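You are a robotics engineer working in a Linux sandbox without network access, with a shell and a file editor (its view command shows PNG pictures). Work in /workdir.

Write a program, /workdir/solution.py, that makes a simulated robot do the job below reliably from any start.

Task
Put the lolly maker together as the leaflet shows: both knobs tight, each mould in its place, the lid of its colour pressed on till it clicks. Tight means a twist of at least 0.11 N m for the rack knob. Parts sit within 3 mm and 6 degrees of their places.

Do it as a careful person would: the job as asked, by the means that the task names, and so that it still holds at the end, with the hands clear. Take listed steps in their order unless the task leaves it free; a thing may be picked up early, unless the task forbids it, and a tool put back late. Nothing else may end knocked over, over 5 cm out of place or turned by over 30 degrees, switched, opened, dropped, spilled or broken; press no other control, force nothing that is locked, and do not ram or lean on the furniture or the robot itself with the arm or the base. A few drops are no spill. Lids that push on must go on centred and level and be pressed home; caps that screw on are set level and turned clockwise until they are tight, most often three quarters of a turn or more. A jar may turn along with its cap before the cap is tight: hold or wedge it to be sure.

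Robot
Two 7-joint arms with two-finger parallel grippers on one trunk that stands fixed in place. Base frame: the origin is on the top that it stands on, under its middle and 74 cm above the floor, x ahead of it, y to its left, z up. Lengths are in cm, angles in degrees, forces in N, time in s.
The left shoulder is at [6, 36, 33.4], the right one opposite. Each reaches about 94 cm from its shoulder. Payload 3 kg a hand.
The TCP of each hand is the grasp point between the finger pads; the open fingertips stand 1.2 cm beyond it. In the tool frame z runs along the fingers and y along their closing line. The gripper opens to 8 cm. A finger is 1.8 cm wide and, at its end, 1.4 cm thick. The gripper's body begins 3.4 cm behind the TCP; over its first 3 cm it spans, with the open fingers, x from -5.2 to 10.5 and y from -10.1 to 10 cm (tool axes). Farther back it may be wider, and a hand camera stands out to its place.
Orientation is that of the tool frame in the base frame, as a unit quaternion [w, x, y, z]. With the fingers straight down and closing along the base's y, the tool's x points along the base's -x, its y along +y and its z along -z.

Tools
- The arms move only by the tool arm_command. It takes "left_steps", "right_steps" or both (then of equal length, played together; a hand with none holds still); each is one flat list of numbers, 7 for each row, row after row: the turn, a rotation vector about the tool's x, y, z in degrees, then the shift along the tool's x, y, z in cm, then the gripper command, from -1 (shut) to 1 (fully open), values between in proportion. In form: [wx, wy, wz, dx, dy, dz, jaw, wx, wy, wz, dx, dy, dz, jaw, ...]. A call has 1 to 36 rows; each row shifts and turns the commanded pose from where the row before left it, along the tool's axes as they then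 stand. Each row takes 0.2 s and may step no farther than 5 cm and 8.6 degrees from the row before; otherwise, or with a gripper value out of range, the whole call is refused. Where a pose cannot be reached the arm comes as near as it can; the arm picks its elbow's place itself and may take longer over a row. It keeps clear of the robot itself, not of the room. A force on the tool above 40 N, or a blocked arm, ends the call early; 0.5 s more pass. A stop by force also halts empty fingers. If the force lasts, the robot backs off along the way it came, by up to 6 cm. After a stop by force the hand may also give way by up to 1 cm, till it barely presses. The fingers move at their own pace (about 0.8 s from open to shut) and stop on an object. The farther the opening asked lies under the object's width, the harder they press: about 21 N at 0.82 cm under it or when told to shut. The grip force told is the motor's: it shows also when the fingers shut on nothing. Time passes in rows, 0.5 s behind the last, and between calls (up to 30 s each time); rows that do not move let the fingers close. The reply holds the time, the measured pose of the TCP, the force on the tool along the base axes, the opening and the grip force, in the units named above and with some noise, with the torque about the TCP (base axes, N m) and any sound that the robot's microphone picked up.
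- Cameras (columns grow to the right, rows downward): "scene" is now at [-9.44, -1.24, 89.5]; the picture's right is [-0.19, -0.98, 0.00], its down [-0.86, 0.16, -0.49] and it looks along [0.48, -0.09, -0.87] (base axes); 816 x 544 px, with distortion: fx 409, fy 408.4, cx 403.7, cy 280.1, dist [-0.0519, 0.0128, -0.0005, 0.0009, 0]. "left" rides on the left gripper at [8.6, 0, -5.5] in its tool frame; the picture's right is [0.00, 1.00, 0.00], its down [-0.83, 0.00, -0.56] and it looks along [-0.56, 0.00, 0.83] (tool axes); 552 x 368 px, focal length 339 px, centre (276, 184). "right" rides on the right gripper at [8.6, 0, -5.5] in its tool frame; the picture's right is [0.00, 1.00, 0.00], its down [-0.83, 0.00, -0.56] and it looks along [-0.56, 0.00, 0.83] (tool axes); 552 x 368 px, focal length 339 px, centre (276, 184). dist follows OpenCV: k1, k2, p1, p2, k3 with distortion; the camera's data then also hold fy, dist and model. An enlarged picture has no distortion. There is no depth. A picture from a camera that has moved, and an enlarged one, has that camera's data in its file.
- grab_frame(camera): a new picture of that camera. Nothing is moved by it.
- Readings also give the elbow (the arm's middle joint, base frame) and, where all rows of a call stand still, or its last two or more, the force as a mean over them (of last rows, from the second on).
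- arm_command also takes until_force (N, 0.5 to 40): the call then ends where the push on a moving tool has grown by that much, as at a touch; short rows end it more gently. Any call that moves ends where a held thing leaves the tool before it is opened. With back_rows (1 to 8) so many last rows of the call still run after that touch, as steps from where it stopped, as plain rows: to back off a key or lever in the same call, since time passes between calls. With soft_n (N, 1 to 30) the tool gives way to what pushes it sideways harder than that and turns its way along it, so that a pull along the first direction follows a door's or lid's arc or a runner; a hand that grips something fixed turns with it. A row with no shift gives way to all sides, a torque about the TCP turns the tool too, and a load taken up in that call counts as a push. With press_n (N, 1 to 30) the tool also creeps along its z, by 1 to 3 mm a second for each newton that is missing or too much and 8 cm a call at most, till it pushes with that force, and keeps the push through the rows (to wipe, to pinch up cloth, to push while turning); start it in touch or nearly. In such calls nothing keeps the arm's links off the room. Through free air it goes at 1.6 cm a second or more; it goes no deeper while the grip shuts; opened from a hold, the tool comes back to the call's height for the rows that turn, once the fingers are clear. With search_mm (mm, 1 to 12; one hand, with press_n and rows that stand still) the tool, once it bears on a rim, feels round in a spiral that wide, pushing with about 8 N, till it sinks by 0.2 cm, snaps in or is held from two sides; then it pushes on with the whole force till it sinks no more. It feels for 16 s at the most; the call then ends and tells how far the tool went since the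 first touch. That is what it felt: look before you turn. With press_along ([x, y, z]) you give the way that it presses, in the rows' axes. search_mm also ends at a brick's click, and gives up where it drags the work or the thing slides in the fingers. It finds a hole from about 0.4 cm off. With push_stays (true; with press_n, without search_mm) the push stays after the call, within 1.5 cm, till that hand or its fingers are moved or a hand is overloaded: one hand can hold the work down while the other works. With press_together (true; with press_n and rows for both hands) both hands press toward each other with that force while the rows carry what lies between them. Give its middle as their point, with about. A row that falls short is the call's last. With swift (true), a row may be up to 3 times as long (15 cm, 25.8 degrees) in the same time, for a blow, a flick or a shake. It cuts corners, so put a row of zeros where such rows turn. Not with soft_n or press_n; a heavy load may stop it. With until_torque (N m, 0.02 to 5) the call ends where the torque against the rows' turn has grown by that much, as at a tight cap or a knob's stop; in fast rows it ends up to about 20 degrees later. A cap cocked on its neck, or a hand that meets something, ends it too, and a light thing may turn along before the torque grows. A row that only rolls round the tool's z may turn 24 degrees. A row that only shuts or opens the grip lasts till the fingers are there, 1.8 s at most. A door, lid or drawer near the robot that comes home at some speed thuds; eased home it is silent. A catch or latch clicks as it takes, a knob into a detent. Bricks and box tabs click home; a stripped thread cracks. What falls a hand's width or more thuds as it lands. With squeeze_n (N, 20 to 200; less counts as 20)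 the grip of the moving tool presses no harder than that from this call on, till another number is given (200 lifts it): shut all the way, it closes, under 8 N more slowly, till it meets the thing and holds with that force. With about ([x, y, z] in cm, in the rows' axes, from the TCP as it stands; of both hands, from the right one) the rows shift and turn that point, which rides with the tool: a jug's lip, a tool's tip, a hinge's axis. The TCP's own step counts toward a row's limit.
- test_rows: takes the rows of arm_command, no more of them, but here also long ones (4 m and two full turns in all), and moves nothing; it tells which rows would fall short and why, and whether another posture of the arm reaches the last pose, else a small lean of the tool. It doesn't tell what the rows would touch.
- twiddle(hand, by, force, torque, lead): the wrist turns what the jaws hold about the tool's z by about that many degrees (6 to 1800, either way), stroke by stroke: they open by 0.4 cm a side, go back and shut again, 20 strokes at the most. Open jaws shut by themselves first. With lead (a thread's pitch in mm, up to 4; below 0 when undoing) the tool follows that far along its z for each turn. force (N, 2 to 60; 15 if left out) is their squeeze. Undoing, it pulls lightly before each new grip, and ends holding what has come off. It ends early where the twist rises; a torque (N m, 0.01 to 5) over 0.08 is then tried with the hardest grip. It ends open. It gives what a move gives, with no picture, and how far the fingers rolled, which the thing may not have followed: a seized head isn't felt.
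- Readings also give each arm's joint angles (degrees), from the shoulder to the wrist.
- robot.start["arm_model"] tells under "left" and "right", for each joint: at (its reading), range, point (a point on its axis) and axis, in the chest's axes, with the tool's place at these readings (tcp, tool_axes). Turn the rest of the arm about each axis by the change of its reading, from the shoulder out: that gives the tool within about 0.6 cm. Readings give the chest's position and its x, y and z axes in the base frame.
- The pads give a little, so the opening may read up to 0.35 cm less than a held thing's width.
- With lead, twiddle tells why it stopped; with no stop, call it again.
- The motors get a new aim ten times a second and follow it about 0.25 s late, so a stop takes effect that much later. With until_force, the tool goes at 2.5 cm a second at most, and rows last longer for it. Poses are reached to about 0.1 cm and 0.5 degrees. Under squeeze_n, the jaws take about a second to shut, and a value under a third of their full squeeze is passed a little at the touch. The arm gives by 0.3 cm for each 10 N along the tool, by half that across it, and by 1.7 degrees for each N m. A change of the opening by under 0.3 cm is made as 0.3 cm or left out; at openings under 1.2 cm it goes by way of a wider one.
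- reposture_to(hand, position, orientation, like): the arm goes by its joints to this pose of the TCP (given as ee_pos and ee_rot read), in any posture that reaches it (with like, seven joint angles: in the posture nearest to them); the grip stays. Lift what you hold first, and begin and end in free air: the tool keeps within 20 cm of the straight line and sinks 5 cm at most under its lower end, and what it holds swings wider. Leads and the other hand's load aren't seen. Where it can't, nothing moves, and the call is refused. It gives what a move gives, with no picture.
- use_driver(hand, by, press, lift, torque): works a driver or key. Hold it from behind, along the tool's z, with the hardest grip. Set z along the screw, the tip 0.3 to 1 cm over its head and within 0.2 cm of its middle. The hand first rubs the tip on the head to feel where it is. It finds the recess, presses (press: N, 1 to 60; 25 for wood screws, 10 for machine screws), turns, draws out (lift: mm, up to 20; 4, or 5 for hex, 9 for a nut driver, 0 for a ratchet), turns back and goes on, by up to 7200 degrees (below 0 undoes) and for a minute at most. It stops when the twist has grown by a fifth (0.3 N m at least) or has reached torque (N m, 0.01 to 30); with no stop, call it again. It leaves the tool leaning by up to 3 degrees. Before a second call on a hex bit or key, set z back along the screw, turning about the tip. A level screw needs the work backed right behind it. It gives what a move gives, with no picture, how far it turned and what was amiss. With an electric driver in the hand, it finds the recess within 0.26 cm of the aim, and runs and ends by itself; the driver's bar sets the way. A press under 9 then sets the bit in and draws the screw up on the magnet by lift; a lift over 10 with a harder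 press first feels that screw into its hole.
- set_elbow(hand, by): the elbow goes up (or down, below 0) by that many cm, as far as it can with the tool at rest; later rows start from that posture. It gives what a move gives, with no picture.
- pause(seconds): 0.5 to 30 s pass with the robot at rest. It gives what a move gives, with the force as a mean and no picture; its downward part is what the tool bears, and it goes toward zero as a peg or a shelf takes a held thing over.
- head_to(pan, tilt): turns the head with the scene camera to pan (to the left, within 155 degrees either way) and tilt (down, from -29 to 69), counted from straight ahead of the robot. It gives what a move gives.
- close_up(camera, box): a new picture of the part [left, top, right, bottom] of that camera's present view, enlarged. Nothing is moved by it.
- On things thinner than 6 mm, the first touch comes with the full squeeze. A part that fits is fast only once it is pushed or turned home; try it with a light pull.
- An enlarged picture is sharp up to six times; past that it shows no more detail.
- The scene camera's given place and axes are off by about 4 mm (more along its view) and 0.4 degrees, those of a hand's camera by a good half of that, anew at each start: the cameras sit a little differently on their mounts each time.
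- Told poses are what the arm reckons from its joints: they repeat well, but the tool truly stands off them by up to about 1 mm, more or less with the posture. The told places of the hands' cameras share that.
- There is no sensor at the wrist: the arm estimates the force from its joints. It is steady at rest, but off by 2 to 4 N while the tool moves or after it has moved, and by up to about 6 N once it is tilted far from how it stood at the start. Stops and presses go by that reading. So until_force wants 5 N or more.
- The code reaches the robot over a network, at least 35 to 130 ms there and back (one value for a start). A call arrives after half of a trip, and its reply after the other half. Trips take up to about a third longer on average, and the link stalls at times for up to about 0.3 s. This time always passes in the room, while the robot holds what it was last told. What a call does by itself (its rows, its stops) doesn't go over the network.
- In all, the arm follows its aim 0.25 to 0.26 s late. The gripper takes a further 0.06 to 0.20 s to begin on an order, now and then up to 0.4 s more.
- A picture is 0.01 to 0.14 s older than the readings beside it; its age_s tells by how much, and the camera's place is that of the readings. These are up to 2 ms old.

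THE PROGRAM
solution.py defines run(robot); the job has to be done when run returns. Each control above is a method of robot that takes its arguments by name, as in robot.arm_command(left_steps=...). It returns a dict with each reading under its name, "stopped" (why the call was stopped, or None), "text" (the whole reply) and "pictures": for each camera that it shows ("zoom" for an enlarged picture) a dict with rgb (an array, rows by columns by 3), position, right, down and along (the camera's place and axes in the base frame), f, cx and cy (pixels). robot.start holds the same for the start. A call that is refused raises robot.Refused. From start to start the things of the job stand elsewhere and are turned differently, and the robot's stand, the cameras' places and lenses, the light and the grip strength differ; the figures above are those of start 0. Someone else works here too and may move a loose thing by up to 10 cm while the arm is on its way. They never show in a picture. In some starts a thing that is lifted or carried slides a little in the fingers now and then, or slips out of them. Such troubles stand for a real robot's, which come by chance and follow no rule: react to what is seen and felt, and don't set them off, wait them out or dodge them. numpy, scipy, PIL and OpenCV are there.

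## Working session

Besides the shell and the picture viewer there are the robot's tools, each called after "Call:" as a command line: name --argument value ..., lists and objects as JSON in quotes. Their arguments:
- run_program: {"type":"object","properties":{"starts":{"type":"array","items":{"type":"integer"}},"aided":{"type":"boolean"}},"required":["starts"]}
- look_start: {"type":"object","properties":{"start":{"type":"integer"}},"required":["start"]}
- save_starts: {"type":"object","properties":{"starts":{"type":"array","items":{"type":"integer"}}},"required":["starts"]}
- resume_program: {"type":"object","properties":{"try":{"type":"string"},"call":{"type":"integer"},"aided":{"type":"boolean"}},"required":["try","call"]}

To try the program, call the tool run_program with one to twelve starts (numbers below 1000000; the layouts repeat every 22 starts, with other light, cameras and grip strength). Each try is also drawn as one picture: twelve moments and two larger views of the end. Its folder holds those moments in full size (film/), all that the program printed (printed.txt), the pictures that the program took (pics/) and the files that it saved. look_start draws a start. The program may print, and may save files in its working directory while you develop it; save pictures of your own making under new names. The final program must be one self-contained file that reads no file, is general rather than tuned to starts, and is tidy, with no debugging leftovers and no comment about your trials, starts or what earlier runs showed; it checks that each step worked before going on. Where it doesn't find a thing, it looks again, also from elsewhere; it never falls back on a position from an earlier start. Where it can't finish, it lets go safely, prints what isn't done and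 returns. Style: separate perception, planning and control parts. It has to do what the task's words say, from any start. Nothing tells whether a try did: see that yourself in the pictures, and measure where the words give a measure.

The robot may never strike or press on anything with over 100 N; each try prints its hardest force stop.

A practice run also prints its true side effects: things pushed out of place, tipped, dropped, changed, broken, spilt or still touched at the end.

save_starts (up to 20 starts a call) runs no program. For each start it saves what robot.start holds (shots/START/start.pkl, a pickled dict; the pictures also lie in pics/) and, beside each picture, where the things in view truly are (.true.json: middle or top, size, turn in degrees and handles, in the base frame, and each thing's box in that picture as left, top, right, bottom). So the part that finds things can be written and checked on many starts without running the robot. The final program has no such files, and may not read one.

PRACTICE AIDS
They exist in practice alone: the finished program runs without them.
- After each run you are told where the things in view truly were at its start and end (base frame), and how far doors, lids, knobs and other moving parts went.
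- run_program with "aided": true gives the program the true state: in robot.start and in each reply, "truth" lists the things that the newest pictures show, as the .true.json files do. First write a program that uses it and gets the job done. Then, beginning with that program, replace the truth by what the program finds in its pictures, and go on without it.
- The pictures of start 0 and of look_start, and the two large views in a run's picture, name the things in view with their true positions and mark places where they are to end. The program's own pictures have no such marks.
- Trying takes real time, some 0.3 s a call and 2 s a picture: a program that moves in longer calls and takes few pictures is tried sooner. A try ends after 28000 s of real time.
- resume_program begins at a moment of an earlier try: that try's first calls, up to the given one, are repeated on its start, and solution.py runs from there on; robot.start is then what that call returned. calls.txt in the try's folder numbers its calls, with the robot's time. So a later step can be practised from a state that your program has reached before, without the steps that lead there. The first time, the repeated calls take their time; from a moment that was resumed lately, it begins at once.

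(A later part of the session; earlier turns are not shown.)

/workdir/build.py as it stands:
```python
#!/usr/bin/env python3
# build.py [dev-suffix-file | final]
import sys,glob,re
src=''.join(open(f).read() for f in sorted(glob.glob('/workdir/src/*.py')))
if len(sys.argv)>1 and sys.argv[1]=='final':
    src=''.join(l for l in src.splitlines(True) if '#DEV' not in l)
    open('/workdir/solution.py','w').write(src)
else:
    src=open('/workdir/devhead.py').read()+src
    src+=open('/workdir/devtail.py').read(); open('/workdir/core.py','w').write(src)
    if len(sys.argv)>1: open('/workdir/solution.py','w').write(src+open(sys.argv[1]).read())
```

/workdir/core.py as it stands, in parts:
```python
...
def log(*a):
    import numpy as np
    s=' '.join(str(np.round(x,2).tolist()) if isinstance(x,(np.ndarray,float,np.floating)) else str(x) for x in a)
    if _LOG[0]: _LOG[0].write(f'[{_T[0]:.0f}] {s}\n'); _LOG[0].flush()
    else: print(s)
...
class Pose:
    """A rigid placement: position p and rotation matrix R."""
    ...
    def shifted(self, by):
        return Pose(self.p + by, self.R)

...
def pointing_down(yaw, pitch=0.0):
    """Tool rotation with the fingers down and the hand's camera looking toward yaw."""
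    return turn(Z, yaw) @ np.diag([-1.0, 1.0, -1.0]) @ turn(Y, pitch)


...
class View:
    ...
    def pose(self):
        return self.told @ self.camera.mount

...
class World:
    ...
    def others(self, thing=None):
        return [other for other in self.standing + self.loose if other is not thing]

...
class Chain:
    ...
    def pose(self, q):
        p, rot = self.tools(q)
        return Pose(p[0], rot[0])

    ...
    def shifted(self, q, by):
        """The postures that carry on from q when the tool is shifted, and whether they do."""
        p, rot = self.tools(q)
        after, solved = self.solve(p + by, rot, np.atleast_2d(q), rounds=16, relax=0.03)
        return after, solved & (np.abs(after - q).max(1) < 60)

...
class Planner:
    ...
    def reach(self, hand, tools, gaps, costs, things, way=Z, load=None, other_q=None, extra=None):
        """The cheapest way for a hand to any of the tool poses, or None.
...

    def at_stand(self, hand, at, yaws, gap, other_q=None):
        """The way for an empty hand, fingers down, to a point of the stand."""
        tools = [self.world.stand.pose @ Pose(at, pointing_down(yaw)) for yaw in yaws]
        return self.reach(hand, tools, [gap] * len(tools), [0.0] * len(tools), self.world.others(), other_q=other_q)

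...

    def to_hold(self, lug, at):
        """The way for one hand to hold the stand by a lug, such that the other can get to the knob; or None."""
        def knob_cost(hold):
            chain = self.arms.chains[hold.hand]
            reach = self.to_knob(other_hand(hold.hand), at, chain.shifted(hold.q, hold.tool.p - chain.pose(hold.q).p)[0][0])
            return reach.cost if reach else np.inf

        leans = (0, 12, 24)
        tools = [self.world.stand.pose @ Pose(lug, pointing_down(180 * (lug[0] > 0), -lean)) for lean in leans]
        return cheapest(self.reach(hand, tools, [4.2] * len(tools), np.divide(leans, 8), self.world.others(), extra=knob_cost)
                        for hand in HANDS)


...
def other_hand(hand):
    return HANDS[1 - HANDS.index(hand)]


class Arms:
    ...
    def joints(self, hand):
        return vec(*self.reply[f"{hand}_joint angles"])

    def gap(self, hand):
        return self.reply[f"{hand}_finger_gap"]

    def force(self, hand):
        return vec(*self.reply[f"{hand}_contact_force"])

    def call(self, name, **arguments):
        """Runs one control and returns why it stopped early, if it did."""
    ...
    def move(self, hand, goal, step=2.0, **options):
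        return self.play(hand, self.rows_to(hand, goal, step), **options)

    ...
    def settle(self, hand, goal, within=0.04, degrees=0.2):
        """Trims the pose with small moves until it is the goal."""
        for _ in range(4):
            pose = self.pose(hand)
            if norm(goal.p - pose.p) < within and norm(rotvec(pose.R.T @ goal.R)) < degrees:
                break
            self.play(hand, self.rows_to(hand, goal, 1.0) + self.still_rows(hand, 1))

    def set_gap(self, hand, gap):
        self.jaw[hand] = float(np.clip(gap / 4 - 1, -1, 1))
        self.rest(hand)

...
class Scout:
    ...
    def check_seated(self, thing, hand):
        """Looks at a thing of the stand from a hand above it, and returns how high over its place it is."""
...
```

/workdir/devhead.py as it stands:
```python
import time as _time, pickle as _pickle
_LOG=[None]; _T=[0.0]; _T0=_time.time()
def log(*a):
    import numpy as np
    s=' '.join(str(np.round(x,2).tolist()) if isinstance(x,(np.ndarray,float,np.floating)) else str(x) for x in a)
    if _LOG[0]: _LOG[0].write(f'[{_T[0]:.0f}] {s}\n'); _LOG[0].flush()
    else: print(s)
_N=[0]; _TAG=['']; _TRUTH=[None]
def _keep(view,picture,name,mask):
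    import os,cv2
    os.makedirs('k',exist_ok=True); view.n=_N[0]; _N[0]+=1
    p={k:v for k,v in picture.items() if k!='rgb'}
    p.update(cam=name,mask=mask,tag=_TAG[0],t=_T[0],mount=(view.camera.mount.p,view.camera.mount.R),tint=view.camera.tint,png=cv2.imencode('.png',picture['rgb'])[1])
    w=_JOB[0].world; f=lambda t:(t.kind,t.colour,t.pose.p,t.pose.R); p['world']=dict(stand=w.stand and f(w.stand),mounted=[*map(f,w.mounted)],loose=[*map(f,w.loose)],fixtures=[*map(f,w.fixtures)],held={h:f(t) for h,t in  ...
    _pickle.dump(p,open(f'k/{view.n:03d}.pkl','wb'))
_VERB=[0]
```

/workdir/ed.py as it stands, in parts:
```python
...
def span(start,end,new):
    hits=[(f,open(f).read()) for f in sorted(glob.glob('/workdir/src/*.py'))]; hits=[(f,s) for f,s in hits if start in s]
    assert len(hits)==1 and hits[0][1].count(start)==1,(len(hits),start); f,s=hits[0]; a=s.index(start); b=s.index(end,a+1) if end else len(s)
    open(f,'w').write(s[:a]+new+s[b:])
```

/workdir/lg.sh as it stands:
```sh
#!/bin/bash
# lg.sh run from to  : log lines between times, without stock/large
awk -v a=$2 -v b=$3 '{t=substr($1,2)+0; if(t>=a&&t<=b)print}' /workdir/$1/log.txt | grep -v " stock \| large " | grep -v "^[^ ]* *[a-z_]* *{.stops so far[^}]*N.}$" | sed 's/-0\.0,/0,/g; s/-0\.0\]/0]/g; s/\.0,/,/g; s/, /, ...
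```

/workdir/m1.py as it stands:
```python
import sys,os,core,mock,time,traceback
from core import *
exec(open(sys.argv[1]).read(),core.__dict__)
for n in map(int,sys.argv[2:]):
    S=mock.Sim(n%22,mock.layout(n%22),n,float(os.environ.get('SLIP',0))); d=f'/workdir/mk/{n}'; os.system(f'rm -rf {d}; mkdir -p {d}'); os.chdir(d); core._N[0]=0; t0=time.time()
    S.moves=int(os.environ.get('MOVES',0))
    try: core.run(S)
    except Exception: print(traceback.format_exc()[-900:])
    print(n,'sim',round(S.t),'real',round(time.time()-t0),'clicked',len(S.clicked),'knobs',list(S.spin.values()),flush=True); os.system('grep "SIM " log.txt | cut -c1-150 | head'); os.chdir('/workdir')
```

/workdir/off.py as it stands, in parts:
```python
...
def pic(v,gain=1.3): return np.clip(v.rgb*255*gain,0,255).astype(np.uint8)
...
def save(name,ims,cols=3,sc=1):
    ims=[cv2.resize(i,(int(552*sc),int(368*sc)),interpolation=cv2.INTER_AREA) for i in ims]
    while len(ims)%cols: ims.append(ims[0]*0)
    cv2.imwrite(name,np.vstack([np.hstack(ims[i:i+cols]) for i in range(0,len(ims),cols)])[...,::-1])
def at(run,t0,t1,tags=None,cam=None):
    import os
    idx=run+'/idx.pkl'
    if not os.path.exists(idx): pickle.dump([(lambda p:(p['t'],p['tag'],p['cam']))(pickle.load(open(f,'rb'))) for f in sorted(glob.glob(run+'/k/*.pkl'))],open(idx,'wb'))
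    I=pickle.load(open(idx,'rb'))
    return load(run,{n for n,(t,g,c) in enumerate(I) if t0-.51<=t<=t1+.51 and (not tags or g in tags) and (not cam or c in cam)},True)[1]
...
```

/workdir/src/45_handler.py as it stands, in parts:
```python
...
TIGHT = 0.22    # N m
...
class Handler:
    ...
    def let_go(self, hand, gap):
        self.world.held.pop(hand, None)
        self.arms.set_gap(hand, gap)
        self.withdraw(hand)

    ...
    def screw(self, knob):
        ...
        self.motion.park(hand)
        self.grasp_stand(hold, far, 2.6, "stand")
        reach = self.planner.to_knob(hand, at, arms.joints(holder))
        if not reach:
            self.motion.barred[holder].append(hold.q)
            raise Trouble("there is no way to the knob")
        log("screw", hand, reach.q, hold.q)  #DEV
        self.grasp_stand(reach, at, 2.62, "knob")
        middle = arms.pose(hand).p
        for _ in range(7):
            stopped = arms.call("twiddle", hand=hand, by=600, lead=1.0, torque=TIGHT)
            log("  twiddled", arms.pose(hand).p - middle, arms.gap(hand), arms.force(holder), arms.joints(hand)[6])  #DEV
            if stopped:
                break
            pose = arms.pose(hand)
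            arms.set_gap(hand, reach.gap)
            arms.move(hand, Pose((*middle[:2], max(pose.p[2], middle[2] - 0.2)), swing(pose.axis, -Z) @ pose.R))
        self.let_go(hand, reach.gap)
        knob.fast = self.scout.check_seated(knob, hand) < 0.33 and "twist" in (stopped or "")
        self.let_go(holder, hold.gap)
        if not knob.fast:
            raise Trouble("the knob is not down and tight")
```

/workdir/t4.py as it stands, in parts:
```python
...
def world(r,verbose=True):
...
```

```bash
cd /workdir && for r in 027_start88 027_start97; do echo == $r; grep -n "twiddle\|screw \|TROUBLE\|seated knob" runs/$r/log.txt | cut -c1-330; done; grep -h "twiddle" runs/027_start88/calls.txt | head -3
```

```text
== 027_start88
76:[280]   seated knob [-0.02, -0.01, 0.59] tilt 0.07 sup 1.0 0.4
81:[290] screw right [-11.75, 4.44, 52.73, 149.67, -7.58, 27.85, -22.41] [-17.26, 29.72, 48.25, 121.88, -33.31, 42.36, -87.31]
85:[343]     twiddle   {'fingers rolled': 600.0, 'strokes': 5}
86:[343]   twiddled [0.01, -0.07, -0.21] 3.87 [0.7, 1.8, -2.0] 26.6
87:[386]     twiddle   {'fingers rolled': 600.0, 'strokes': 5}
88:[386]   twiddled [-0.03, -0.08, -0.38] 3.87 [-0.2, 1.1, -0.1] 81.4
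89:[438]     twiddle   {'fingers rolled': 600.0, 'strokes': 5}
90:[438]   twiddled [-0.02, -0.11, -0.37] 3.86 [-0.2, 2.3, 0.0] -25.9
91:[470]     twiddle STOP the force on the tool passed its limit at 40 N (the readings are from after the stop) {'fingers rolled': 353.0, 'strokes': 4}
92:[470]   twiddled [-0.01, -0.1, -0.29] 3.86 [0.3, 4.4, -0.5] -21.9
94:[473]   seated knob [-0.0, 0.0, -0.04] tilt 0.06 sup 1.0 0.27
95:[477] TROUBLE the knob is not down and tight 
121:[509] screw right [-23.28, 6.27, 63.8, 149.54, -11.97, 28.2, -48.47] [13.8, 20.85, 16.62, 123.27, -9.73, 37.09, -103.39]
125:[545]     twiddle STOP the twist at the wrist rose to the torque asked for {'fingers rolled': 77.0, 'strokes': 4}
126:[545]   twiddled [0.03, -0.02, 0.02] 4.04 [-1.7, 3.3, -1.4] 35.8
128:[549]   seated knob [0.01, -0.04, -0.03] tilt 0.04 sup 1.0 0.26
146:[593]   seated knob [-0.0, -0.0, 0.56] tilt 0.05 sup 0.96 0.31
151:[610] screw left [-13.01, 27.62, 43.8, 122.13, -29.28, 41.02, -60.72] [15.88, 2.92, 26.27, 149.78, -2.79, 27.64, 5.43]
155:[660]     twiddle   {'fingers rolled': 600.0, 'strokes': 5}
156:[660]   twiddled [0.07, 0.08, -0.09] 3.86 [-0.7, -0.3, -1.6] -114.1
157:[702]     twiddle   {'fingers rolled': 600.0, 'strokes': 5}
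158:[702]   twiddled [0.15, -0.03, -0.19] 3.86 [0.1, 0.1, -0.9] -169.7
159:[753]     twiddle   {'fingers rolled': 600.0, 'strokes': 5}
160:[753]   twiddled [0.06, 0.1, -0.35] 3.86 [0.0, -0.7, -0.3] -63.1
161:[793]     twiddle STOP the twist at the wrist rose to the torque asked for {'fingers rolled': 405.0, 'strokes': 5}
162:[793]   twiddled [0.17, -0.02, -0.42] 3.86 [-0.3, 0.0, -2.1] -58.4
164:[797]   seated knob [0.0, 0.0, -0.04] tilt 0.03 sup 0.96 0.27
== 027_start97
73:[310]   seated knob [0.02, -0.01, 0.49] tilt 0.03 sup 1.0 0.66
78:[320] screw right [-15.47, 7.87, 57.9, 147.51, -13.84, 28.99, -38.7] [-35.82, 14.92, 60.27, 142.69, -24.79, 32.24, -71.97]
82:[372]     twiddle   {'fingers rolled': 600.0, 'strokes': 5}
83:[372]   twiddled [-0.06, -0.08, -0.14] 4.15 [-1.3, -1.3, 0.9] 8.6
84:[415]     twiddle   {'fingers rolled': 600.0, 'strokes': 5}
85:[415]   twiddled [-0.12, -0.1, -0.26] 4.15 [-0.5, -1.3, 0.8] 64.0
86:[458]     twiddle   {'fingers rolled': 600.0, 'strokes': 4}
87:[458]   twiddled [-0.06, -0.14, -0.44] 4.15 [-0.1, 0.0, 0.1] 116.2
88:[488]     twiddle STOP the force on the tool passed its limit at 40 N (the readings are from after the stop) {'fingers rolled': 322.0, 'strokes': 3}
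89:[488]   twiddled [-0.11, -0.04, -0.35] 2.55 [-0.2, -1.3, 1.6] 119.8
91:[491]   seated knob [-0.01, 0.01, 0.07] tilt 0.14 sup 1.0 0.56
92:[495] TROUBLE the knob is not down and tight 
120:[552] screw right [-9.26, 11.54, 52.72, 143.41, -18.09, 30.81, -34.19] [7.48, 7.1, 16.5, 143.78, -4.1, 29.47, -89.93]
124:[575]     twiddle STOP the twist at the wrist rose to the torque asked for {'fingers rolled': 22.0, 'strokes': 2}
125:[575]   twiddled [0.03, 0.01, 0.02] 4.05 [-0.1, -1.7, 1.3] 0.3
127:[579]   seated knob [-0.01, -0.02, 0.1] tilt 0.08 sup 1.0 0.45
145:[630]   seated knob [0.0, 0.03, 0.57] tilt 0.05 sup 1.0 0.34
150:[646] screw left [-30.77, 12.15, 52.95, 142.91, -18.98, 31.1, -50.06] [15.08, 7.81, 29.77, 143.82, -7.83, 29.63, -10.73]
154:[697]     twiddle   {'fingers rolled': 600.0, 'strokes': 5}
155:[697]   twiddled [-0.01, 0.12, -0.17] 3.88 [-0.5, 1.0, 1.0] -95.3
156:[739]     twiddle   {'fingers rolled': 600.0, 'strokes': 5}
157:[739]   twiddled [0.03, 0.08, -0.36] 3.88 [-1.1, 0.9, 0.1] -150.7
158:[789]     twiddle   {'fingers rolled': 600.0, 'strokes': 5}
159:[789]   twiddled [-0.03, 0.13, -0.52] 3.88 [-0.2, 0.4, -0.2] -48.6
160:[828]     twiddle STOP the twist at the wrist rose to the torque asked for {'fingers rolled': 400.0, 'strokes': 5}
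161:[828]   twiddled [0.06, 0.09, -0.35] 3.88 [-0.1, 0.2, -0.5] -32.1
163:[831]   seated knob [0.0, 0.0, -0.07] tilt 0.1 sup 0.96 0.29
209 342.9 s twiddle
212 386.5 s twiddle
215 438.4 s twiddle
```

```bash
cd /workdir && for r in runs/026_* runs/027_* ; do echo == $r; grep -n "TROUBLE" $r/log.txt | cut -c1-200; done; cat d7.py
```

```text
== runs/026_start72
82:[307] TROUBLE there is no room to put the yellow mould down 
104:[327] TROUBLE there is no room to put the yellow mould down 
126:[344] TROUBLE there is no room to put the yellow mould down 
148:[360] TROUBLE there is no room to put the yellow mould down 
170:[377] TROUBLE there is no room to put the yellow mould down 
== runs/026_start74
226:[612] TROUBLE the red lid does not click 
259:[664] TROUBLE the red lid does not click 
291:[716] TROUBLE the red lid does not click 
== runs/026_start75
49:[224] TROUBLE the stand is not where it was 
77:[259] TROUBLE the stand is not where it was 
105:[290] TROUBLE the stand is not where it was 
133:[322] TROUBLE the stand is not where it was 
161:[351] TROUBLE the stand is not where it was 
189:[383] TROUBLE the stand is not where it was 
217:[414] TROUBLE the stand is not where it was 
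245:[446] TROUBLE the stand is not where it was 
273:[476] TROUBLE the stand is not where it was 
== runs/026_start76
74:[309] TROUBLE the red mould sits too high 
330:[816] TROUBLE the red lid does not click 
== runs/026_start78
185:[493] TROUBLE the yellow mould slipped out of the left hand 
355:[838] TROUBLE the red lid slipped out of the left hand 
== runs/026_start79
276:[634] TROUBLE no lid for it is to be found 
299:[638] TROUBLE no lid for it is to be found 
358:[823] TROUBLE no lid for it is to be found 
419:[1022] TROUBLE no lid for it is to be found 
480:[1206] TROUBLE no lid for it is to be found 
542:[1394] TROUBLE no lid for it is to be found 
601:[1574] TROUBLE no lid for it is to be found 
648:[1745] TROUBLE looking the left arm met something on its way 
650:[1745] TROUBLE no lid for it is to be found 
653:[1746] TROUBLE looking the left arm met something on its way 
655:[1746] TROUBLE no lid for it is to be found 
== runs/026_start81
== runs/027_start100
== runs/027_start88
95:[477] TROUBLE the knob is not down and tight 
== runs/027_start94
368:[1344] TROUBLE the yellow lid slipped out of the left hand 
== runs/027_start96
253:[1012] TROUBLE the left hand has missed the yellow mould 
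== runs/027_start97
92:[495] TROUBLE the knob is not down and tight 
== runs/027_start98
94:[503] TROUBLE there is no grip on any knob for it 
== runs/027_start99
79:[314] TROUBLE there is no way to the knob 
105:[344] TROUBLE there is no way to the knob 
131:[378] TROUBLE there is no way to the knob 
157:[408] TROUBLE there is no way to the knob 
183:[438] TROUBLE there is no way to the knob 
209:[471] TROUBLE there is no way to the knob 
235:[501] TROUBLE there is no way to the knob 
261:[532] TROUBLE there is no way to the knob 
287:[562] TROUBLE there is no way to the knob 
def _state(arms,hand,holder,mid):
    return ("z-tq",round(arms.reply[hand+"_torque"][2],3),"F",arms.force(hand),"Fh",arms.force(holder),"off",arms.pose(hand).p-mid,"gap",arms.gap(hand),"j7",arms.joints(hand)[6],"tilt",180-arms.pose(hand).tilt)
def _roll(arms,hand,deg,step,**o):
    n=int(np.ceil(abs(deg)/step)); a=arms.pose(hand).yaw; j=arms.joints(hand)[6]
    s=arms.play(hand,[[0,0,deg/n,0,0,0,arms.jaw[hand]]]*n+arms.still_rows(hand,0),**o)
    d=(a-arms.pose(hand).yaw); dj=(arms.joints(hand)[6]-j)*_SG[0]
    return s,dj+(d-dj+180)%360-180
_SG=[1]
def _screw(self,knob):
    world,arms=self.world,self.arms
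    at=knob.pose((0,0,1.75)); far=vec(-knob.pose.p[0],0,POST_TOP+.1)
    hold=self.planner.to_hold(far,at); holder,hand=hold.hand,other_hand(hold.hand)
    self.motion.park(hand); self.grasp_stand(hold,far,2.6,"stand")
    reach=self.planner.to_knob(hand,at,arms.joints(holder)); log("screw",hand,reach.q,hold.q)
    self.grasp_stand(reach,at,2.62,"knob")
    mid=arms.pose(hand).p; ch=arms.chains[hand]; sg=_SG[0]=np.sign(ch.axes[6]@ch.tool.axis); log("sign",sg)
    lo,hi=ch.low[6]+22,ch.high[6]-22
    def rewind(way):
        arms.set_gap(hand,3.8)
        end=(lo if sg*way>0 else hi)
        _roll(arms,hand,(end-arms.joints(hand)[6])*sg,23.9)
        p=arms.pose(hand); arms.settle(hand,Pose(mid,swing(p.axis,-Z)@p.R),.08,.6)
        arms.set_gap(hand,0); log("  gripped",*_state(arms,hand,holder,mid))
    def wind(total,step,tq):
        done=0
        while abs(done)<abs(total)-10:
            rewind(np.sign(total))
            s,d=_roll(arms,hand,np.sign(total)*min(abs(total-done),hi-lo),step,**({"until_torque":tq} if tq else {})); done+=d
            log("  stroke",d,done,*_state(arms,hand,holder,mid))
            if s: break
        return done
    def creep(limit):
        rewind(1); tot=0
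        for k in range(60):
            if (hi-arms.joints(hand)[6] if sg>0 else arms.joints(hand)[6]-lo)<15: rewind(1)
            s,d=_roll(arms,hand,10,5); tot+=d; arms.play(hand,arms.still_rows(hand,2))
            log("   creep",tot,*_state(arms,hand,holder,mid))
            if s or abs(arms.reply[hand+"_torque"][2])>limit: break
    done=wind(1950,23.9,.15); log("A",done)
    creep(.24); log("B")
    for step,tq in ((23.9,.12),(12,.15),(8,.2),(4,.2)):
        wind(-200,12,None); d=wind(600,step,tq); arms.play(hand,arms.still_rows(hand,2)); log("D",step,tq,d,*_state(arms,hand,holder,mid))
    for k in range(4):
        wind(-200,12,None); arms.set_gap(hand,3.8); _roll(arms,hand,(-45-arms.joints(hand)[6])*sg,23.9)
        s=arms.call("twiddle",hand=hand,by=600,lead=1.0,torque=TIGHT); log("T",*_state(arms,hand,holder,mid))
    if knob.pose.p[0]>0:
        creep(.7); log("E")
    self.let_go(hand,reach.gap); log("height",self.scout.check_seated(knob,hand)); knob.fast=True
    self.let_go(holder,hold.gap)
Handler.screw=_screw
_ls=leaflet_steps
def leaflet_steps(plan): return _ls(plan)[:3]
```

```bash
cd /workdir && ./lg.sh runs/027_start97 480 556 200; echo; ./lg.sh runs/027_start96 975 1075 200; echo; ./lg.sh runs/027_start98 470 560 200
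```

```text
[488] twiddle STOP the force on the tool passed its limit at 40 N (the readings are from after the stop) {'fingers rolled': 322,'strokes': 3}
[488] twiddled [-0.11,-0.04,-0.35] 2.55 [-0.2,-1.3,1.6] 119.8
[491] stand [0.09,-0.13,0.0] -0.83 sup 0.78 0.3
[491] seated knob [-0.01,0.01,0.07] tilt 0.14 sup 1.0 0.56
[495] TROUBLE the knob is not down and tight 
[501] posture differs [26.75,-1.71,-30.55,90.84,12.92,97.24,31.38] [44.6,-2.2,-48,90.8,12.3,97.2,31.9]
[533] stand [-0.26,0.5,-0.01] 0.4 sup 0.28 0.62
[533] mounted 2 loose 13
[533] STEP the left knob
[545] stand [0.01,-0.05,0] 0.12 sup 0.96 0.56
[550] advance left short [-0.05,-0.01,-0.04] force [1.5,-1.8,0.5]
[552] closed left gap 2.58 for 2.6 force [1.6,-0.9,0.9]
[552] screw right [-9.26,11.54,52.72,143.41,-18.09,30.81,-34.19] [7.48,7.1,16.5,143.78,-4.1,29.47,-89.93]

[977] held [0.04,-0.02,0.11] [0.02,-2.22,-0.04] sup 0.93 0.54 1 gap 3.52
[977] stand [0.15,0.08,0.0] 0.16 sup 0.72 0.31
[983] advance left short [0,0.03,0.0] force [-1.9,1,1.3]
[983] held [0.02,-0.02,0.05] [-0.23,-0.28,0.03] sup 1.0 0.55 1 gap 3.52
[983] stand [-0.08,-0.01,-0.01] 0.03 sup 0.65 0.24
[992] sunk [-0.05,-0.05,0] force [-1.3,-0.7,5.1]
[996] stand [0.12,0.03,0.0] -0.4 sup 0.59 0.38
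[996] seated red mould [-0.01,0.03,0.07] tilt 0.15 sup 0.63 0.46
[996] STEP the yellow mould at the front right
[996] pick yellow mould [38.34,-17.28,4.11] tilt 0.0 left place 0 3.35 5.35 cost 3.8 [14.08,39.61,48.86,108.82,-38.95,49.79,-107.94]
[1002] confirm yellow mould [38.34,-17.28,4.11] shift 0.14 sup 1.0 1.0 share 0.86
[1002] joint [38.35,-17.27,4.12] tilt 0.0 sup 0.93
[1007] advance left short [-0.01,-0.01,-0.04] force [0,-0.8,2.3]
[1008] closed left gap 0.0 for 3.35 force [0.2,-0.7,1.7]
[1012] TROUBLE the left hand has missed the yellow mould 
[1022] stand [-0.12,-0.1,0] 0.07 sup 0.87 0.58
[1022] mounted 8 loose 7
[1022] STEP the yellow mould at the front right
[1022] pick yellow mould [30.24,-16.03,2.34] tilt 85.43 left pass 85 2.8 5.0 cost 8.63 [45.21,23.11,18.72,120.1,-12.29,38.27,61.21]
[1032] confirm yellow mould [30.24,-16.03,2.34] shift 0.08 sup 0.95 1.0 share 0.95
[1032] joint [30.25,-16.02,2.37] tilt 84.48 sup 0.95
[1037] advance left short [0.04,0.01,-0.02] force [-1.2,0.4,2.8]
[1038] closed left gap 2.85 for 2.8 force [-1.1,0.6,2.8]
[1041] held [0.1,0,-0.01] [-0.06,0.05,-0.33] sup 1.0 0.4 1 gap 2.85
[1041] STEP the yellow mould at the front right
[1046] held [-0.11,0,0.01] [0.01,1.83,-0.1] sup 1.0 0.39 1 gap 2.85
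[1046] pass [52,6.61,16.16] [27.2,12.3,3.8,133.1,35.5,28.9,90.4] [52.01,2.99,17.84] [-31.68,14,52.79,134.44,80.5,48.38,13.84] 3.56
[1052] held [-0.24,0.01,0.32] [0,-4.03,0.23] sup 0.69 0.48 7 gap 2.85
[1057] advance right short [0.04,-0.03,-0.03] force [-0.7,-0.4,0.5]
[1059] closed right gap 3.49 for 3.35 force [1.6,0.4,1.3]
[1065] STEP the yellow mould at the front right
[1065] place right [47.33,10.36,6.5] tilt 0.0 4.75 cost 1.75 [11.44,28.29,39.97,109.92,-23.39,50.1,-43.03]
[1075] held [0,-0.02,-0.27] [-0.09,0.87,-0.01] sup 0.84 0.51 1 gap 3.46
[1075] stand [-0.03,-0.02,0.0] 0.1 sup 0.59 0.28

[496] twiddle STOP the twist at the wrist rose to the torque asked for {'fingers rolled': 346,'strokes': 4}
[496] twiddled [-0.01,-0.11,-0.32] 3.88 [-1.9,0.5,1.5] 78.9
[500] stand [-0.2,0.14,0.01] -1.1 sup 0.89 0.48
[500] seated knob [-0.03,-0.01,0.12] tilt 0.0 sup 1.0 0.53
[503] STEP the right knob
[503] TROUBLE there is no grip on any knob for it 
[514] posture differs [35.07,-1.13,-16.07,132.33,3.93,48.6,52.07] [52.1,-1.3,-33.1,132.3,3.6,48.7,52.3]
[527] stand [0,-0.01,0] -0.34 sup 0.96 0.84
[527] mounted 2 loose 13
[527] STEP the right knob
[527] pick knob [59.36,25.67,1.55] tilt 0.0 left place -26 2.62 4.82 cost 9.89 [-13.72,15.94,27.01,137.79,49.85,10,-83.57]
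[538] confirm knob [59.36,25.67,1.55] shift 0.08 sup 1.0 1.0 share 0.72
[538] joint [59.35,25.71,1.55] tilt 0.0 sup 0.99
[544] advance left short [0.04,0.02,0.03] force [-1.9,0.5,1.0]
[546] closed left gap 2.6 for 2.62 force [-1.6,1.6,1.6]
[549] held [-0.02,0,-0.03] [0,0.81,0] sup 0.85 0.14 1 gap 2.6
[549] STEP the right knob
[549] place left [54.87,10.29,6.76] tilt 26.81 4.02 cost 1.03 [-7.78,16.9,33.9,134.09,38.53,21.67,-93.31]
[552] held [-0.02,0,-0.02] [-0.03,-0.3,0.01] sup 1.0 0.49 1 gap 2.6
[552] stand [0.07,-0.05,0] 0.07 sup 0.96 0.7
[557] advance left short [0.02,-0.03,0] force [-0.1,1,0.5]
[557] held [0.02,0,0.03] [-0.02,-1.08,0.01] sup 1.0 0.29 1 gap 2.6
[557] stand [0.05,-0.01,0] 0.02 sup 0.79 0.53
```

```bash
cd /workdir && ls runs/027_start96 runs/027_start96/film; cat runs/027_start96/printed.txt | tail -20; awk '$2>998 && $2<1014' runs/027_start96/calls.txt; cat off.py | head -60
```

```text
runs/027_start96:
calls.txt
film
film.png
idx.pkl
k
log.txt
pics
printed.txt
solution.py
truth.pkl

runs/027_start96/film:
00_0s.png
01_42s.png
02_74s.png
03_117s.png
04_181s.png
05_285s.png
06_525s.png
07_783s.png
08_917s.png
09_1076s.png
10_1262s.png
11_1428s.png
Trouble with the yellow mould at the front right: the left hand has missed the yellow mould.
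The lolly maker is put together.
448 999.4 s reposture_to
449 1000.9 s reposture_to
450 1001.9 s arm_command
451 1001.9 s close_up
452 1003.0 s arm_command
453 1006.0 s arm_command
454 1006.9 s arm_command
455 1008.3 s arm_command
456 1009.5 s arm_command
457 1011.6 s arm_command
458 1012.9 s reposture_to
459 1013.7 s arm_command
460 1013.8 s grab_frame
from core import *
import pickle,glob,time
np.set_printoptions(linewidth=200,suppress=True,precision=2)
def load(run,only=None,mounts=False):
    import os
    cams={'scene':Camera('scene',.6),'left':Camera('left',.25),'right':Camera('right',.25)}; V=[]
    for n,f in enumerate(sorted(glob.glob(run+'/k/*.pkl'))):
        if only is not None and n not in only: continue
        p=pickle.load(open(f,'rb')); p['rgb']=cv2.imdecode(p['png'],1); c=cams[p['cam']]
        if mounts: c.mount=Pose(*p['mount']); c.tint=p['tint']; c.slack=.05 if norm(c.mount.p)>0 else c.slack
        v=View(p,c); m=p['mask']; v.mask_robot([Box(Pose(a,b),h) for a,b,h in m[0]] if isinstance(m[0],list) else [] if m[0] is None else hand_boxes(v.told@CAMERA_IN_TOOL.inverse(),m[0],False),*m[1:]); v.world=unpack(p.get('world')); v.tag,v.n,v.t=p['tag'],n,p['t']; V.append(v)
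    return (pickle.load(open(run+'/truth.pkl','rb')) if os.path.exists(run+'/truth.pkl') else None),V,cams
def pic(v,gain=1.3): return np.clip(v.rgb*255*gain,0,255).astype(np.uint8)
def draw(view,things,gain=1.3):
    im=np.clip(view.rgb*255*gain,0,255).astype(np.uint8).copy()
    for t in things:
        P,n=outline(t,view)
        for u,v in view.project(P):
            if 0<=u<im.shape[1]-1 and 0<=v<im.shape[0]-1: im[int(round(v)),int(round(u))]=(255,255,255) if t.kind not in('stand','leaflet') else (255,0,255)
    return im
def classes(v):
    m=v.maps; c=lambda k,col:m[k][...,None]*np.array(col)
    im=c('red',(255,0,0))+c('yellow',(255,255,0))+c('green',(0,255,0))+c('blue',(0,80,255))+c('wood',(120,70,30))+c('table',(30,70,60))+c('white',(200,200,200))+c('slate',(90,0,110))
    return (np.clip(im,0,255)*v.open[...,None]).astype(np.uint8)
def save(name,ims,cols=3,sc=1):
    ims=[cv2.resize(i,(int(552*sc),int(368*sc)),interpolation=cv2.INTER_AREA) for i in ims]
    while len(ims)%cols: ims.append(ims[0]*0)
    cv2.imwrite(name,np.vstack([np.hstack(ims[i:i+cols]) for i in range(0,len(ims),cols)])[...,::-1])
def at(run,t0,t1,tags=None,cam=None):
    import os
    idx=run+'/idx.pkl'
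    if not os.path.exists(idx): pickle.dump([(lambda p:(p['t'],p['tag'],p['cam']))(pickle.load(open(f,'rb'))) for f in sorted(glob.glob(run+'/k/*.pkl'))],open(idx,'wb'))
    I=pickle.load(open(idx,'rb'))
    return load(run,{n for n,(t,g,c) in enumerate(I) if t0-.51<=t<=t1+.51 and (not tags or g in tags) and (not cam or c in cam)},True)[1]
def tool_of(v): return v.told@CAMERA_IN_TOOL.inverse()

def unpack(d):
    if not d: return None
    w=World(); f=lambda e:e and Thing(e[0],e[1],Pose(e[2],e[3])); w.stand,w.leaflet=f(d['stand']),f(d['leaflet']); w.mounted,w.loose,w.fixtures=([*map(f,d[k])] for k in('mounted','loose','fixtures')); w.held={h:f(t) for h,t in d['held'].items()}
    w.tools={h:Pose(*e) for h,e in d['tools'].items()}; w.inhand=[w.in_hand(h,w.tools[h]) for h in w.held]; return w
```

```bash
cd /workdir && cat > t18.py <<'E'
from off import *
V=at('runs/027_start96',1001,1024)
print([(v.t,v.tag,v.camera.name if hasattr(v.camera,'name') else '') for v in V])
save('a.png',[pic(v) for v in V[:6]],3,.8)
E
python t18.py
```

```text
[(1001.9, 'confirm', 'left'), (1013.7, 'survey', 'left'), (1018.0, 'survey', 'left'), (1021.9, 'survey', 'scene'), (1021.9, 'survey', 'scene')]
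```

View /workdir/a.png

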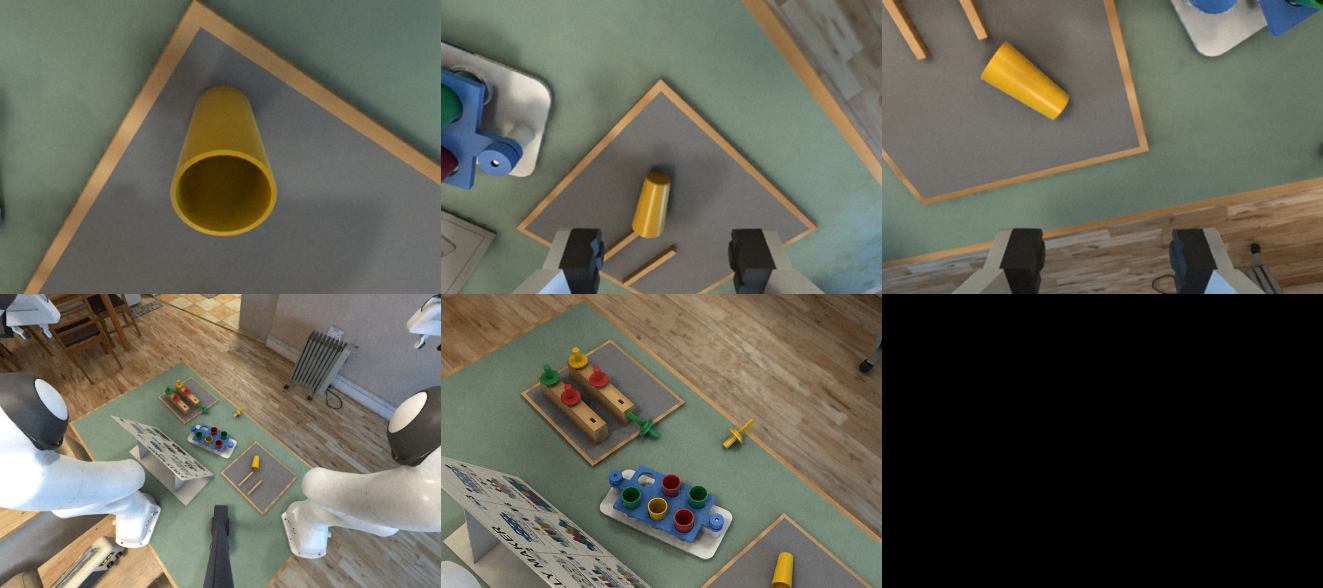

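```bash
cd /workdir && python - <<'E'
from ed import *
span('''        middle = arms.pose(hand).p
''','''        self.let_go(holder, hold.gap)''','''        tight = self.wind_down(hand, reach.gap)
        self.let_go(hand, reach.gap)
        knob.fast = self.scout.check_seated(knob, hand) < 0.33 and tight
''')
E
tail -32 src/45_handler.py; cat ed.py
```

```text
    def grasp_stand(self, reach, at, width, name):
        """Closes a hand on a part of the stand."""
        self.hover(reach)
        _TAG[0] = "grasp"  #DEV
        self.scout.check_stand(self.eyes.look(reach.hand))
        self.enter(reach.hand, Pose(self.world.stand.pose(at), reach.tool.R), Z)
        self.close_on(reach.hand, width, name)

    def screw(self, knob):
        """Screws a knob down until it is tight, while the other hand holds the stand by the far end."""
        world, arms = self.world, self.arms
        at = knob.pose((0, 0, FINGERTIP + 0.85))    # the turning fingers have to stay well over the rack
        far = vec(-knob.pose.p[0], 0, POST_TOP + 0.1)
        hold = self.planner.to_hold(far, at)
        if not hold:
            raise Trouble("the stand cannot be held")
        holder, hand = hold.hand, other_hand(hold.hand)
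        self.motion.park(hand)
        self.grasp_stand(hold, far, 2.6, "stand")
        reach = self.planner.to_knob(hand, at, arms.joints(holder))
        if not reach:
            self.motion.barred[holder].append(hold.q)
            raise Trouble("there is no way to the knob")
        log("screw", hand, reach.q, hold.q)  #DEV
        self.grasp_stand(reach, at, 2.62, "knob")
        tight = self.wind_down(hand, reach.gap)
        self.let_go(hand, reach.gap)
        knob.fast = self.scout.check_seated(knob, hand) < 0.33 and tight
        self.let_go(holder, hold.gap)
        if not knob.fast:
            raise Trouble("the knob is not down and tight")
import glob
def sub(old,new,count=1):
    hits=[(f,open(f).read()) for f in sorted(glob.glob('/workdir/src/*.py'))]; hits=[(f,s) for f,s in hits if old in s]
    n=sum(s.count(old) for f,s in hits); assert n==count or (count==0 and n),(n,old[:80])
    for f,s in hits: open(f,'w').write(s.replace(old,new))
def span(start,end,new):
    hits=[(f,open(f).read()) for f in sorted(glob.glob('/workdir/src/*.py'))]; hits=[(f,s) for f,s in hits if start in s]
    assert len(hits)==1 and hits[0][1].count(start)==1,(len(hits),start); f,s=hits[0]; a=s.index(start); b=s.index(end,a+1) if end else len(s)
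    open(f,'w').write(s[:a]+new+s[b:])
```

```bash
cd /workdir && for r in runs/02[3-7]_*; do echo -n "$r: "; grep "  twiddle \|STEP the .* knob" $r/log.txt | sed -E "s/.*STEP.*/|/; s/.*twiddle (STOP)? *(the twist|the force)?.*rolled': ([0-9-]*).*/\3\2/; s/the twist/T/; s/the force/F/" | uniq -c | awk '{printf "%s%s ", ($2=="|"?"":($1>1?$1"x":"")), $2}'; echo; done 2>/dev/null
```

```text
runs/023_start13: 
runs/024_start44: 
runs/024_start46: | 3x600 247T | 3x600 375T 
runs/024_start47: | 3x600 390T | 550F | 600 600F | 429T 
runs/024_start48: | 3x600 365T | 3x600 350T 
runs/024_start50: 
runs/024_start51: | 3x600 380T | 3x600 399T 
runs/024_start52: 
runs/024_start53: 
runs/024_start55: | 
runs/024_start57: 
runs/024_start58: | 
runs/024_start65: | 3x600 396T | 3x600 376T 
runs/025_start0: 
runs/025_start1: 
runs/025_start2: 
runs/025_start3: 
runs/025_start4: 
runs/025_start5: 
runs/026_start72: 
runs/026_start74: 
runs/026_start75: 
runs/026_start76: 
runs/026_start78: 
runs/026_start79: 
runs/026_start81: 
runs/027_start100: | 3x600 354T | 3x600 373T 
runs/027_start88: | 3x600 353F | 77T | 3x600 405T 
runs/027_start94: | 3x600 336T | 3x600 376T 
runs/027_start96: | 3x600 339T | 3x600 386T 
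runs/027_start97: | 3x600 322F | 22T | 3x600 400T 
runs/027_start98: | 3x600 346T | 3x600 373T 
runs/027_start99: | 
```

```bash
cd /workdir && cat >> src/45_handler.py <<'E'

    def wind_down(self, hand, gap):
        """Turns the gripped knob until it resists, and resists again from a fresh grip; False if it never does."""
        arms, resisted = self.arms, False
        grip = arms.pose(hand).shifted(-0.2 * Z)
        for _ in range(8):
            stopped = arms.call("twiddle", hand=hand, by=600, lead=1.0, torque=TIGHT)
            log("  twiddled", arms.pose(hand).p - grip.p, arms.gap(hand), arms.force(other_hand(hand)), arms.joints(hand))  #DEV
            resisted, before = "twist" in (stopped or ""), resisted
            if resisted and before:
                return True
            arms.set_gap(hand, gap)
            arms.move(hand, grip)    # this takes the wrist back, too, from near the end of its range
            arms.settle(hand, grip, 0.08, 0.6)
        return False
E
grep -n "twiddle" -A22 mock.py | head -50
```

```text
176:    def twiddle(s,hand,by,force=15,torque=None,lead=0):
177-        s.jaw(hand,-1); t=s.held.get(hand,(None,))[0]; s.t+=by/15; why=None
178-        if t in s.spin:
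179-            s.screw(t,by); why='the twist at the wrist rose to the torque asked for' if s.spin[t]>=2000 else None
180-        s.jaw(hand,(s.gap[hand]+.8)/4-1); return s.reply(why,**{'fingers rolled':by})
181-def layout(n):
182-    if os.path.exists(f'lay/{n}.pkl'): return [Thing(k,c,Pose(p,R)) for k,c,p,R in pickle.load(open(f'lay/{n}.pkl','rb'))]
```

```bash
cd /workdir && ./build.py d0.py && (python m1.py d0.py 11 > mk11.txt 2>&1 & python m1.py d0.py 15 > mk15.txt 2>&1; wait); tail -n 4 mk11.txt mk15.txt; grep twiddled mk/11/log.txt | cut -c1-150
```

```text
==> mk11.txt <==
The lolly maker is put together.
11 sim 1336 real 242 clicked 6 knobs [2000, 2000]

==> mk15.txt <==
The lolly maker is put together.
15 sim 1200 real 222 clicked 6 knobs [2000, 2000]
[347]   twiddled [0.0, 0.0, 0.2] 3.42 [0.0, 0.0, 0.0] [38.49, 20.46, 14.63, 138.92, -13.77, 21.8, 41.84]
[388]   twiddled [0.0, 0.0, 0.0] 3.42 [0.0, 0.0, 0.0] [38.74, 20.77, 14.35, 138.85, -13.86, 21.55, 41.91]
[430]   twiddled [0.0, 0.0, 0.0] 3.42 [0.0, 0.0, 0.0] [38.74, 20.77, 14.35, 138.85, -13.86, 21.55, 41.91]
[471]   twiddled [0.0, 0.0, 0.0] 3.42 [0.0, 0.0, 0.0] [38.74, 20.77, 14.35, 138.85, -13.86, 21.55, 41.91]
[513]   twiddled [0.0, 0.0, 0.0] 3.42 [0.0, 0.0, 0.0] [38.74, 20.77, 14.35, 138.85, -13.86, 21.55, 41.91]
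[621]   twiddled [0.0, 0.0, 0.2] 3.42 [0.0, 0.0, 0.0] [-22.3, 35.87, 45.47, 127.12, -46.38, 35.24, -159.29]
[662]   twiddled [0.0, 0.0, 0.0] 3.42 [0.0, 0.0, 0.0] [-21.99, 36.06, 45.1, 127.04, -46.56, 35.05, -159.17]
[703]   twiddled [0.0, 0.0, 0.0] 3.42 [0.0, 0.0, 0.0] [-21.99, 36.06, 45.1, 127.04, -46.56, 35.05, -159.17]
[745]   twiddled [0.0, 0.0, 0.0] 3.42 [0.0, 0.0, 0.0] [-21.99, 36.06, 45.1, 127.04, -46.56, 35.05, -159.17]
[786]   twiddled [0.0, 0.0, 0.0] 3.42 [0.0, 0.0, 0.0] [-21.99, 36.06, 45.1, 127.04, -46.56, 35.05, -159.17]
```

```bash
cd /workdir && python - <<'E'
from ed import *
span('''    def at_stand(self''','''    def to_hold(self''','''    def at_stand(self, hand, at, yaws, gap, **options):
        """The way for an empty hand, fingers down, to a point of the stand."""
        tools = [self.world.stand.pose @ Pose(at, pointing_down(yaw)) for yaw in yaws]
        return self.reach(hand, tools, [gap] * len(tools), [0.0] * len(tools), self.world.others(), **options)

    def to_knob(self, hand, at, holder_q):
        """The way for a hand to a knob, with room for its wrist to roll, while the other arm holds the stand."""
        chain = self.arms.chains[hand]
        middle = (chain.low[6] + chain.high[6]) / 2
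        return self.at_stand(hand, at, range(0, 360, 60), 4.4, other_q=holder_q,
                             extra=lambda reach: (abs(reach.q[6] - middle) / 60) ** 2)

''')
E
./build.py d0.py; cat t17.py
```

```text
from t10 import *
print(setup(0)[1].chains['left'].low,setup(0)[1].chains['left'].high,setup(0)[1].chains['right'].low,setup(0)[1].chains['right'].high)
for n in map(int,sys.argv[1:]):
    T,A,W,M,P=setup(n); W.loose=[t for t in W.loose if t.kind!='rack']; W.mounted=[Thing('rack','blue',Pose((0,0,4)),fast=True)]; out=[]
    for s in STUDS:
        at=vec(*s,RACK_TOP+2.05); far=vec(-s[0],0,4.1); t=time.time(); h=P.to_hold(far,at)
        if not h: out.append('NONE'); continue
        c=A.chains[h.hand]; q=c.shifted(h.q,h.tool.p-c.pose(h.q).p)[0][0]; r=P.to_knob(other_hand(h.hand),at,q); c2=A.chains[r.hand]; q2=c2.shifted(r.q,r.tool.p-c2.pose(r.q).p)[0][0]
        Q=np.tile(q2,(12,1)); Q[:,6]=np.arange(-165,180,30)
        lean=W.stand.pose.R.T@h.tool.axis
        out.append(f'hold {h.hand} lean {np.degrees(np.arcsin(-lean[0]*np.sign(far[0]))):.0f} cost {h.cost:.1f} knob {r.cost:.1f} {q2.round()} swing {M.space(r.hand,q).rooms(Q,False)[0].min():.1f} {time.time()-t:.0f}s')
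    print(n,*out,sep=' | ')
```

```bash
cd /workdir && (python t17.py 0 1 2 3 4 5 6 7 8 9 10 > o1.txt & python t17.py 11 12 13 14 15 16 17 18 19 20 21 > o2.txt; wait); cat o1.txt o2.txt | sed 's/  */ /g; s/\. / /g' | cut -c1-230
```

```text
[-164 -99 -164 6 -164 -33 -209.] [164 99 164 174 164 179 119.] [-164 -99 -164 6 -164 -33 -209.] [164 99 164 174 164 179 119.]
0 | hold left lean -0 cost 3.4 knob 1.9 [ -9 22 44 146 -42 23 -28.] swing 4.4 1s | hold right lean 0 cost 3.8 knob 1.6 [ 9 30 20 123 -20 30 -36.] swing 4.4 1s
1 | hold left lean -0 cost 3.4 knob 1.9 [ -8 24 44 143 -42 25 -42.] swing 3.1 1s | hold right lean 0 cost 3.4 knob 1.5 [ 7 25 19 132 -18 26 -25.] swing 5.0 1s
2 | hold left lean -0 cost 3.5 knob 2.1 [ 1 23 41 143 -39 24 -18.] swing 3.2 1s | hold right lean 0 cost 3.8 knob 1.6 [ -7 32 33 125 -34 32 -35.] swing 4.7 0s
3 | hold left lean -0 cost 3.4 knob 1.9 [ -6 25 43 142 -42 26 -44.] swing 3.2 1s | hold right lean 0 cost 3.4 knob 1.6 [ 5 23 18 136 -18 24 -24.] swing 5.0 1s
4 | hold left lean -0 cost 3.7 knob 2.2 [ 4 23 41 143 -40 24 -16.] swing 3.7 1s | hold right lean 0 cost 3.9 knob 1.6 [-11 28 35 132 -35 29 -32.] swing 5.1 0s
5 | hold left lean -0 cost 3.6 knob 2.1 [-10 21 46 148 -43 22 -30.] swing 3.5 1s | hold right lean 0 cost 3.6 knob 1.6 [ 9 26 20 130 -20 27 -30.] swing 5.2 1s
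6 | hold left lean -0 cost 3.4 knob 1.9 [-11 24 44 144 -42 24 -46.] swing 3.3 1s | hold right lean 0 cost 3.4 knob 1.5 [ 8 26 19 130 -19 26 -22.] swing 4.9 1s
7 | hold left lean -0 cost 3.8 knob 2.2 [ -4 21 45 149 -42 22 -25.] swing 5.0 1s | hold right lean 0 cost 4.0 knob 1.6 [ -9 25 35 137 -34 26 -21.] swing 4.9 1s
8 | hold left lean -0 cost 3.7 knob 2.0 [ -5 25 44 142 -43 25 -51.] swing 4.9 1s | hold right lean 0 cost 3.6 knob 1.8 [ 21 17 4 145 -4 19 -25.] swing 5.0 1s
9 | hold left lean -0 cost 3.7 knob 2.0 [ -7 24 44 144 -42 24 -48.] swing 4.9 1s | hold right lean 0 cost 3.6 knob 1.7 [ 22 18 4 143 -4 20 -27.] swing 5.1 1s
10 | hold left lean -0 cost 3.3 knob 1.9 [ -7 24 43 143 -41 25 -33.] swing 4.8 1s | hold right lean 0 cost 3.6 knob 1.6 [ 7 28 19 126 -19 29 -34.] swing 4.9 0s
[-164 -99 -164 6 -164 -33 -209.] [164 99 164 174 164 179 119.] [-164 -99 -164 6 -164 -33 -209.] [164 99 164 174 164 179 119.]
11 | hold left lean -0 cost 4.2 knob 2.7 [ 44 20 10 139 -9 21 -21.] swing 1.6 1s | hold right lean 0 cost 4.4 knob 2.1 [-13 31 36 128 -36 31 -46.] swing 2.6 1s
12 | hold left lean -0 cost 3.3 knob 1.8 [ -2 26 40 138 -39 27 -33.] swing 4.4 1s | hold right lean 0 cost 3.5 knob 1.6 [ 5 28 19 126 -19 29 -37.] swing 4.2 0s
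13 | hold left lean -0 cost 3.3 knob 1.8 [-12 26 43 140 -42 26 -52.] swing 3.6 1s | hold right lean 0 cost 3.3 knob 1.6 [-14 34 39 125 -40 34 -66.] swing 5.0 1s
14 | hold left lean -0 cost 3.6 knob 2.1 [ 5 25 38 139 -37 26 -18.] swing 2.7 1s | hold right lean 0 cost 3.8 knob 1.7 [ -9 32 33 124 -34 32 -38.] swing 4.1 1s
15 | hold left lean -0 cost 3.4 knob 1.9 [ 2 28 40 136 -40 28 -36.] swing 5.0 1s | hold right lean 0 cost 3.5 knob 1.6 [-14 27 33 133 -32 27 -24.] swing 5.0 1s
16 | hold left lean -0 cost 3.6 knob 2.0 [ 1 26 42 140 -40 26 -34.] swing 3.2 1s | hold right lean 0 cost 3.7 knob 1.6 [-15 25 34 137 -33 26 -21.] swing 4.9 1s
17 | hold left lean -0 cost 3.8 knob 2.2 [ -6 20 45 149 -42 21 -29.] swing 3.8 1s | hold right lean 0 cost 3.8 knob 1.6 [ 9 23 19 135 -19 24 -30.] swing 5.2 1s
18 | hold left lean -0 cost 3.8 knob 2.2 [ 1 23 43 145 -41 24 -23.] swing 5.0 1s | hold right lean 0 cost 3.9 knob 1.6 [-13 25 35 137 -35 26 -24.] swing 5.0 1s
19 | hold left lean -0 cost 3.2 knob 1.8 [ -3 26 40 139 -39 26 -32.] swing 3.9 1s | hold right lean 0 cost 3.3 knob 1.5 [ -5 34 31 120 -31 34 -31.] swing 5.2 1s
20 | hold left lean -0 cost 3.7 knob 2.0 [ -4 24 44 143 -42 25 -44.] swing 4.9 1s | hold right lean 0 cost 3.8 knob 1.7 [ 6 18 18 144 -16 20 -21.] swing 4.9 1s
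21 | hold left lean -0 cost 3.7 knob 2.2 [ 6 24 40 142 -39 25 -16.] swing 3.3 1s | hold right lean 0 cost 3.9 knob 1.6 [-12 29 35 131 -35 29 -34.] swing 4.8 1s
```

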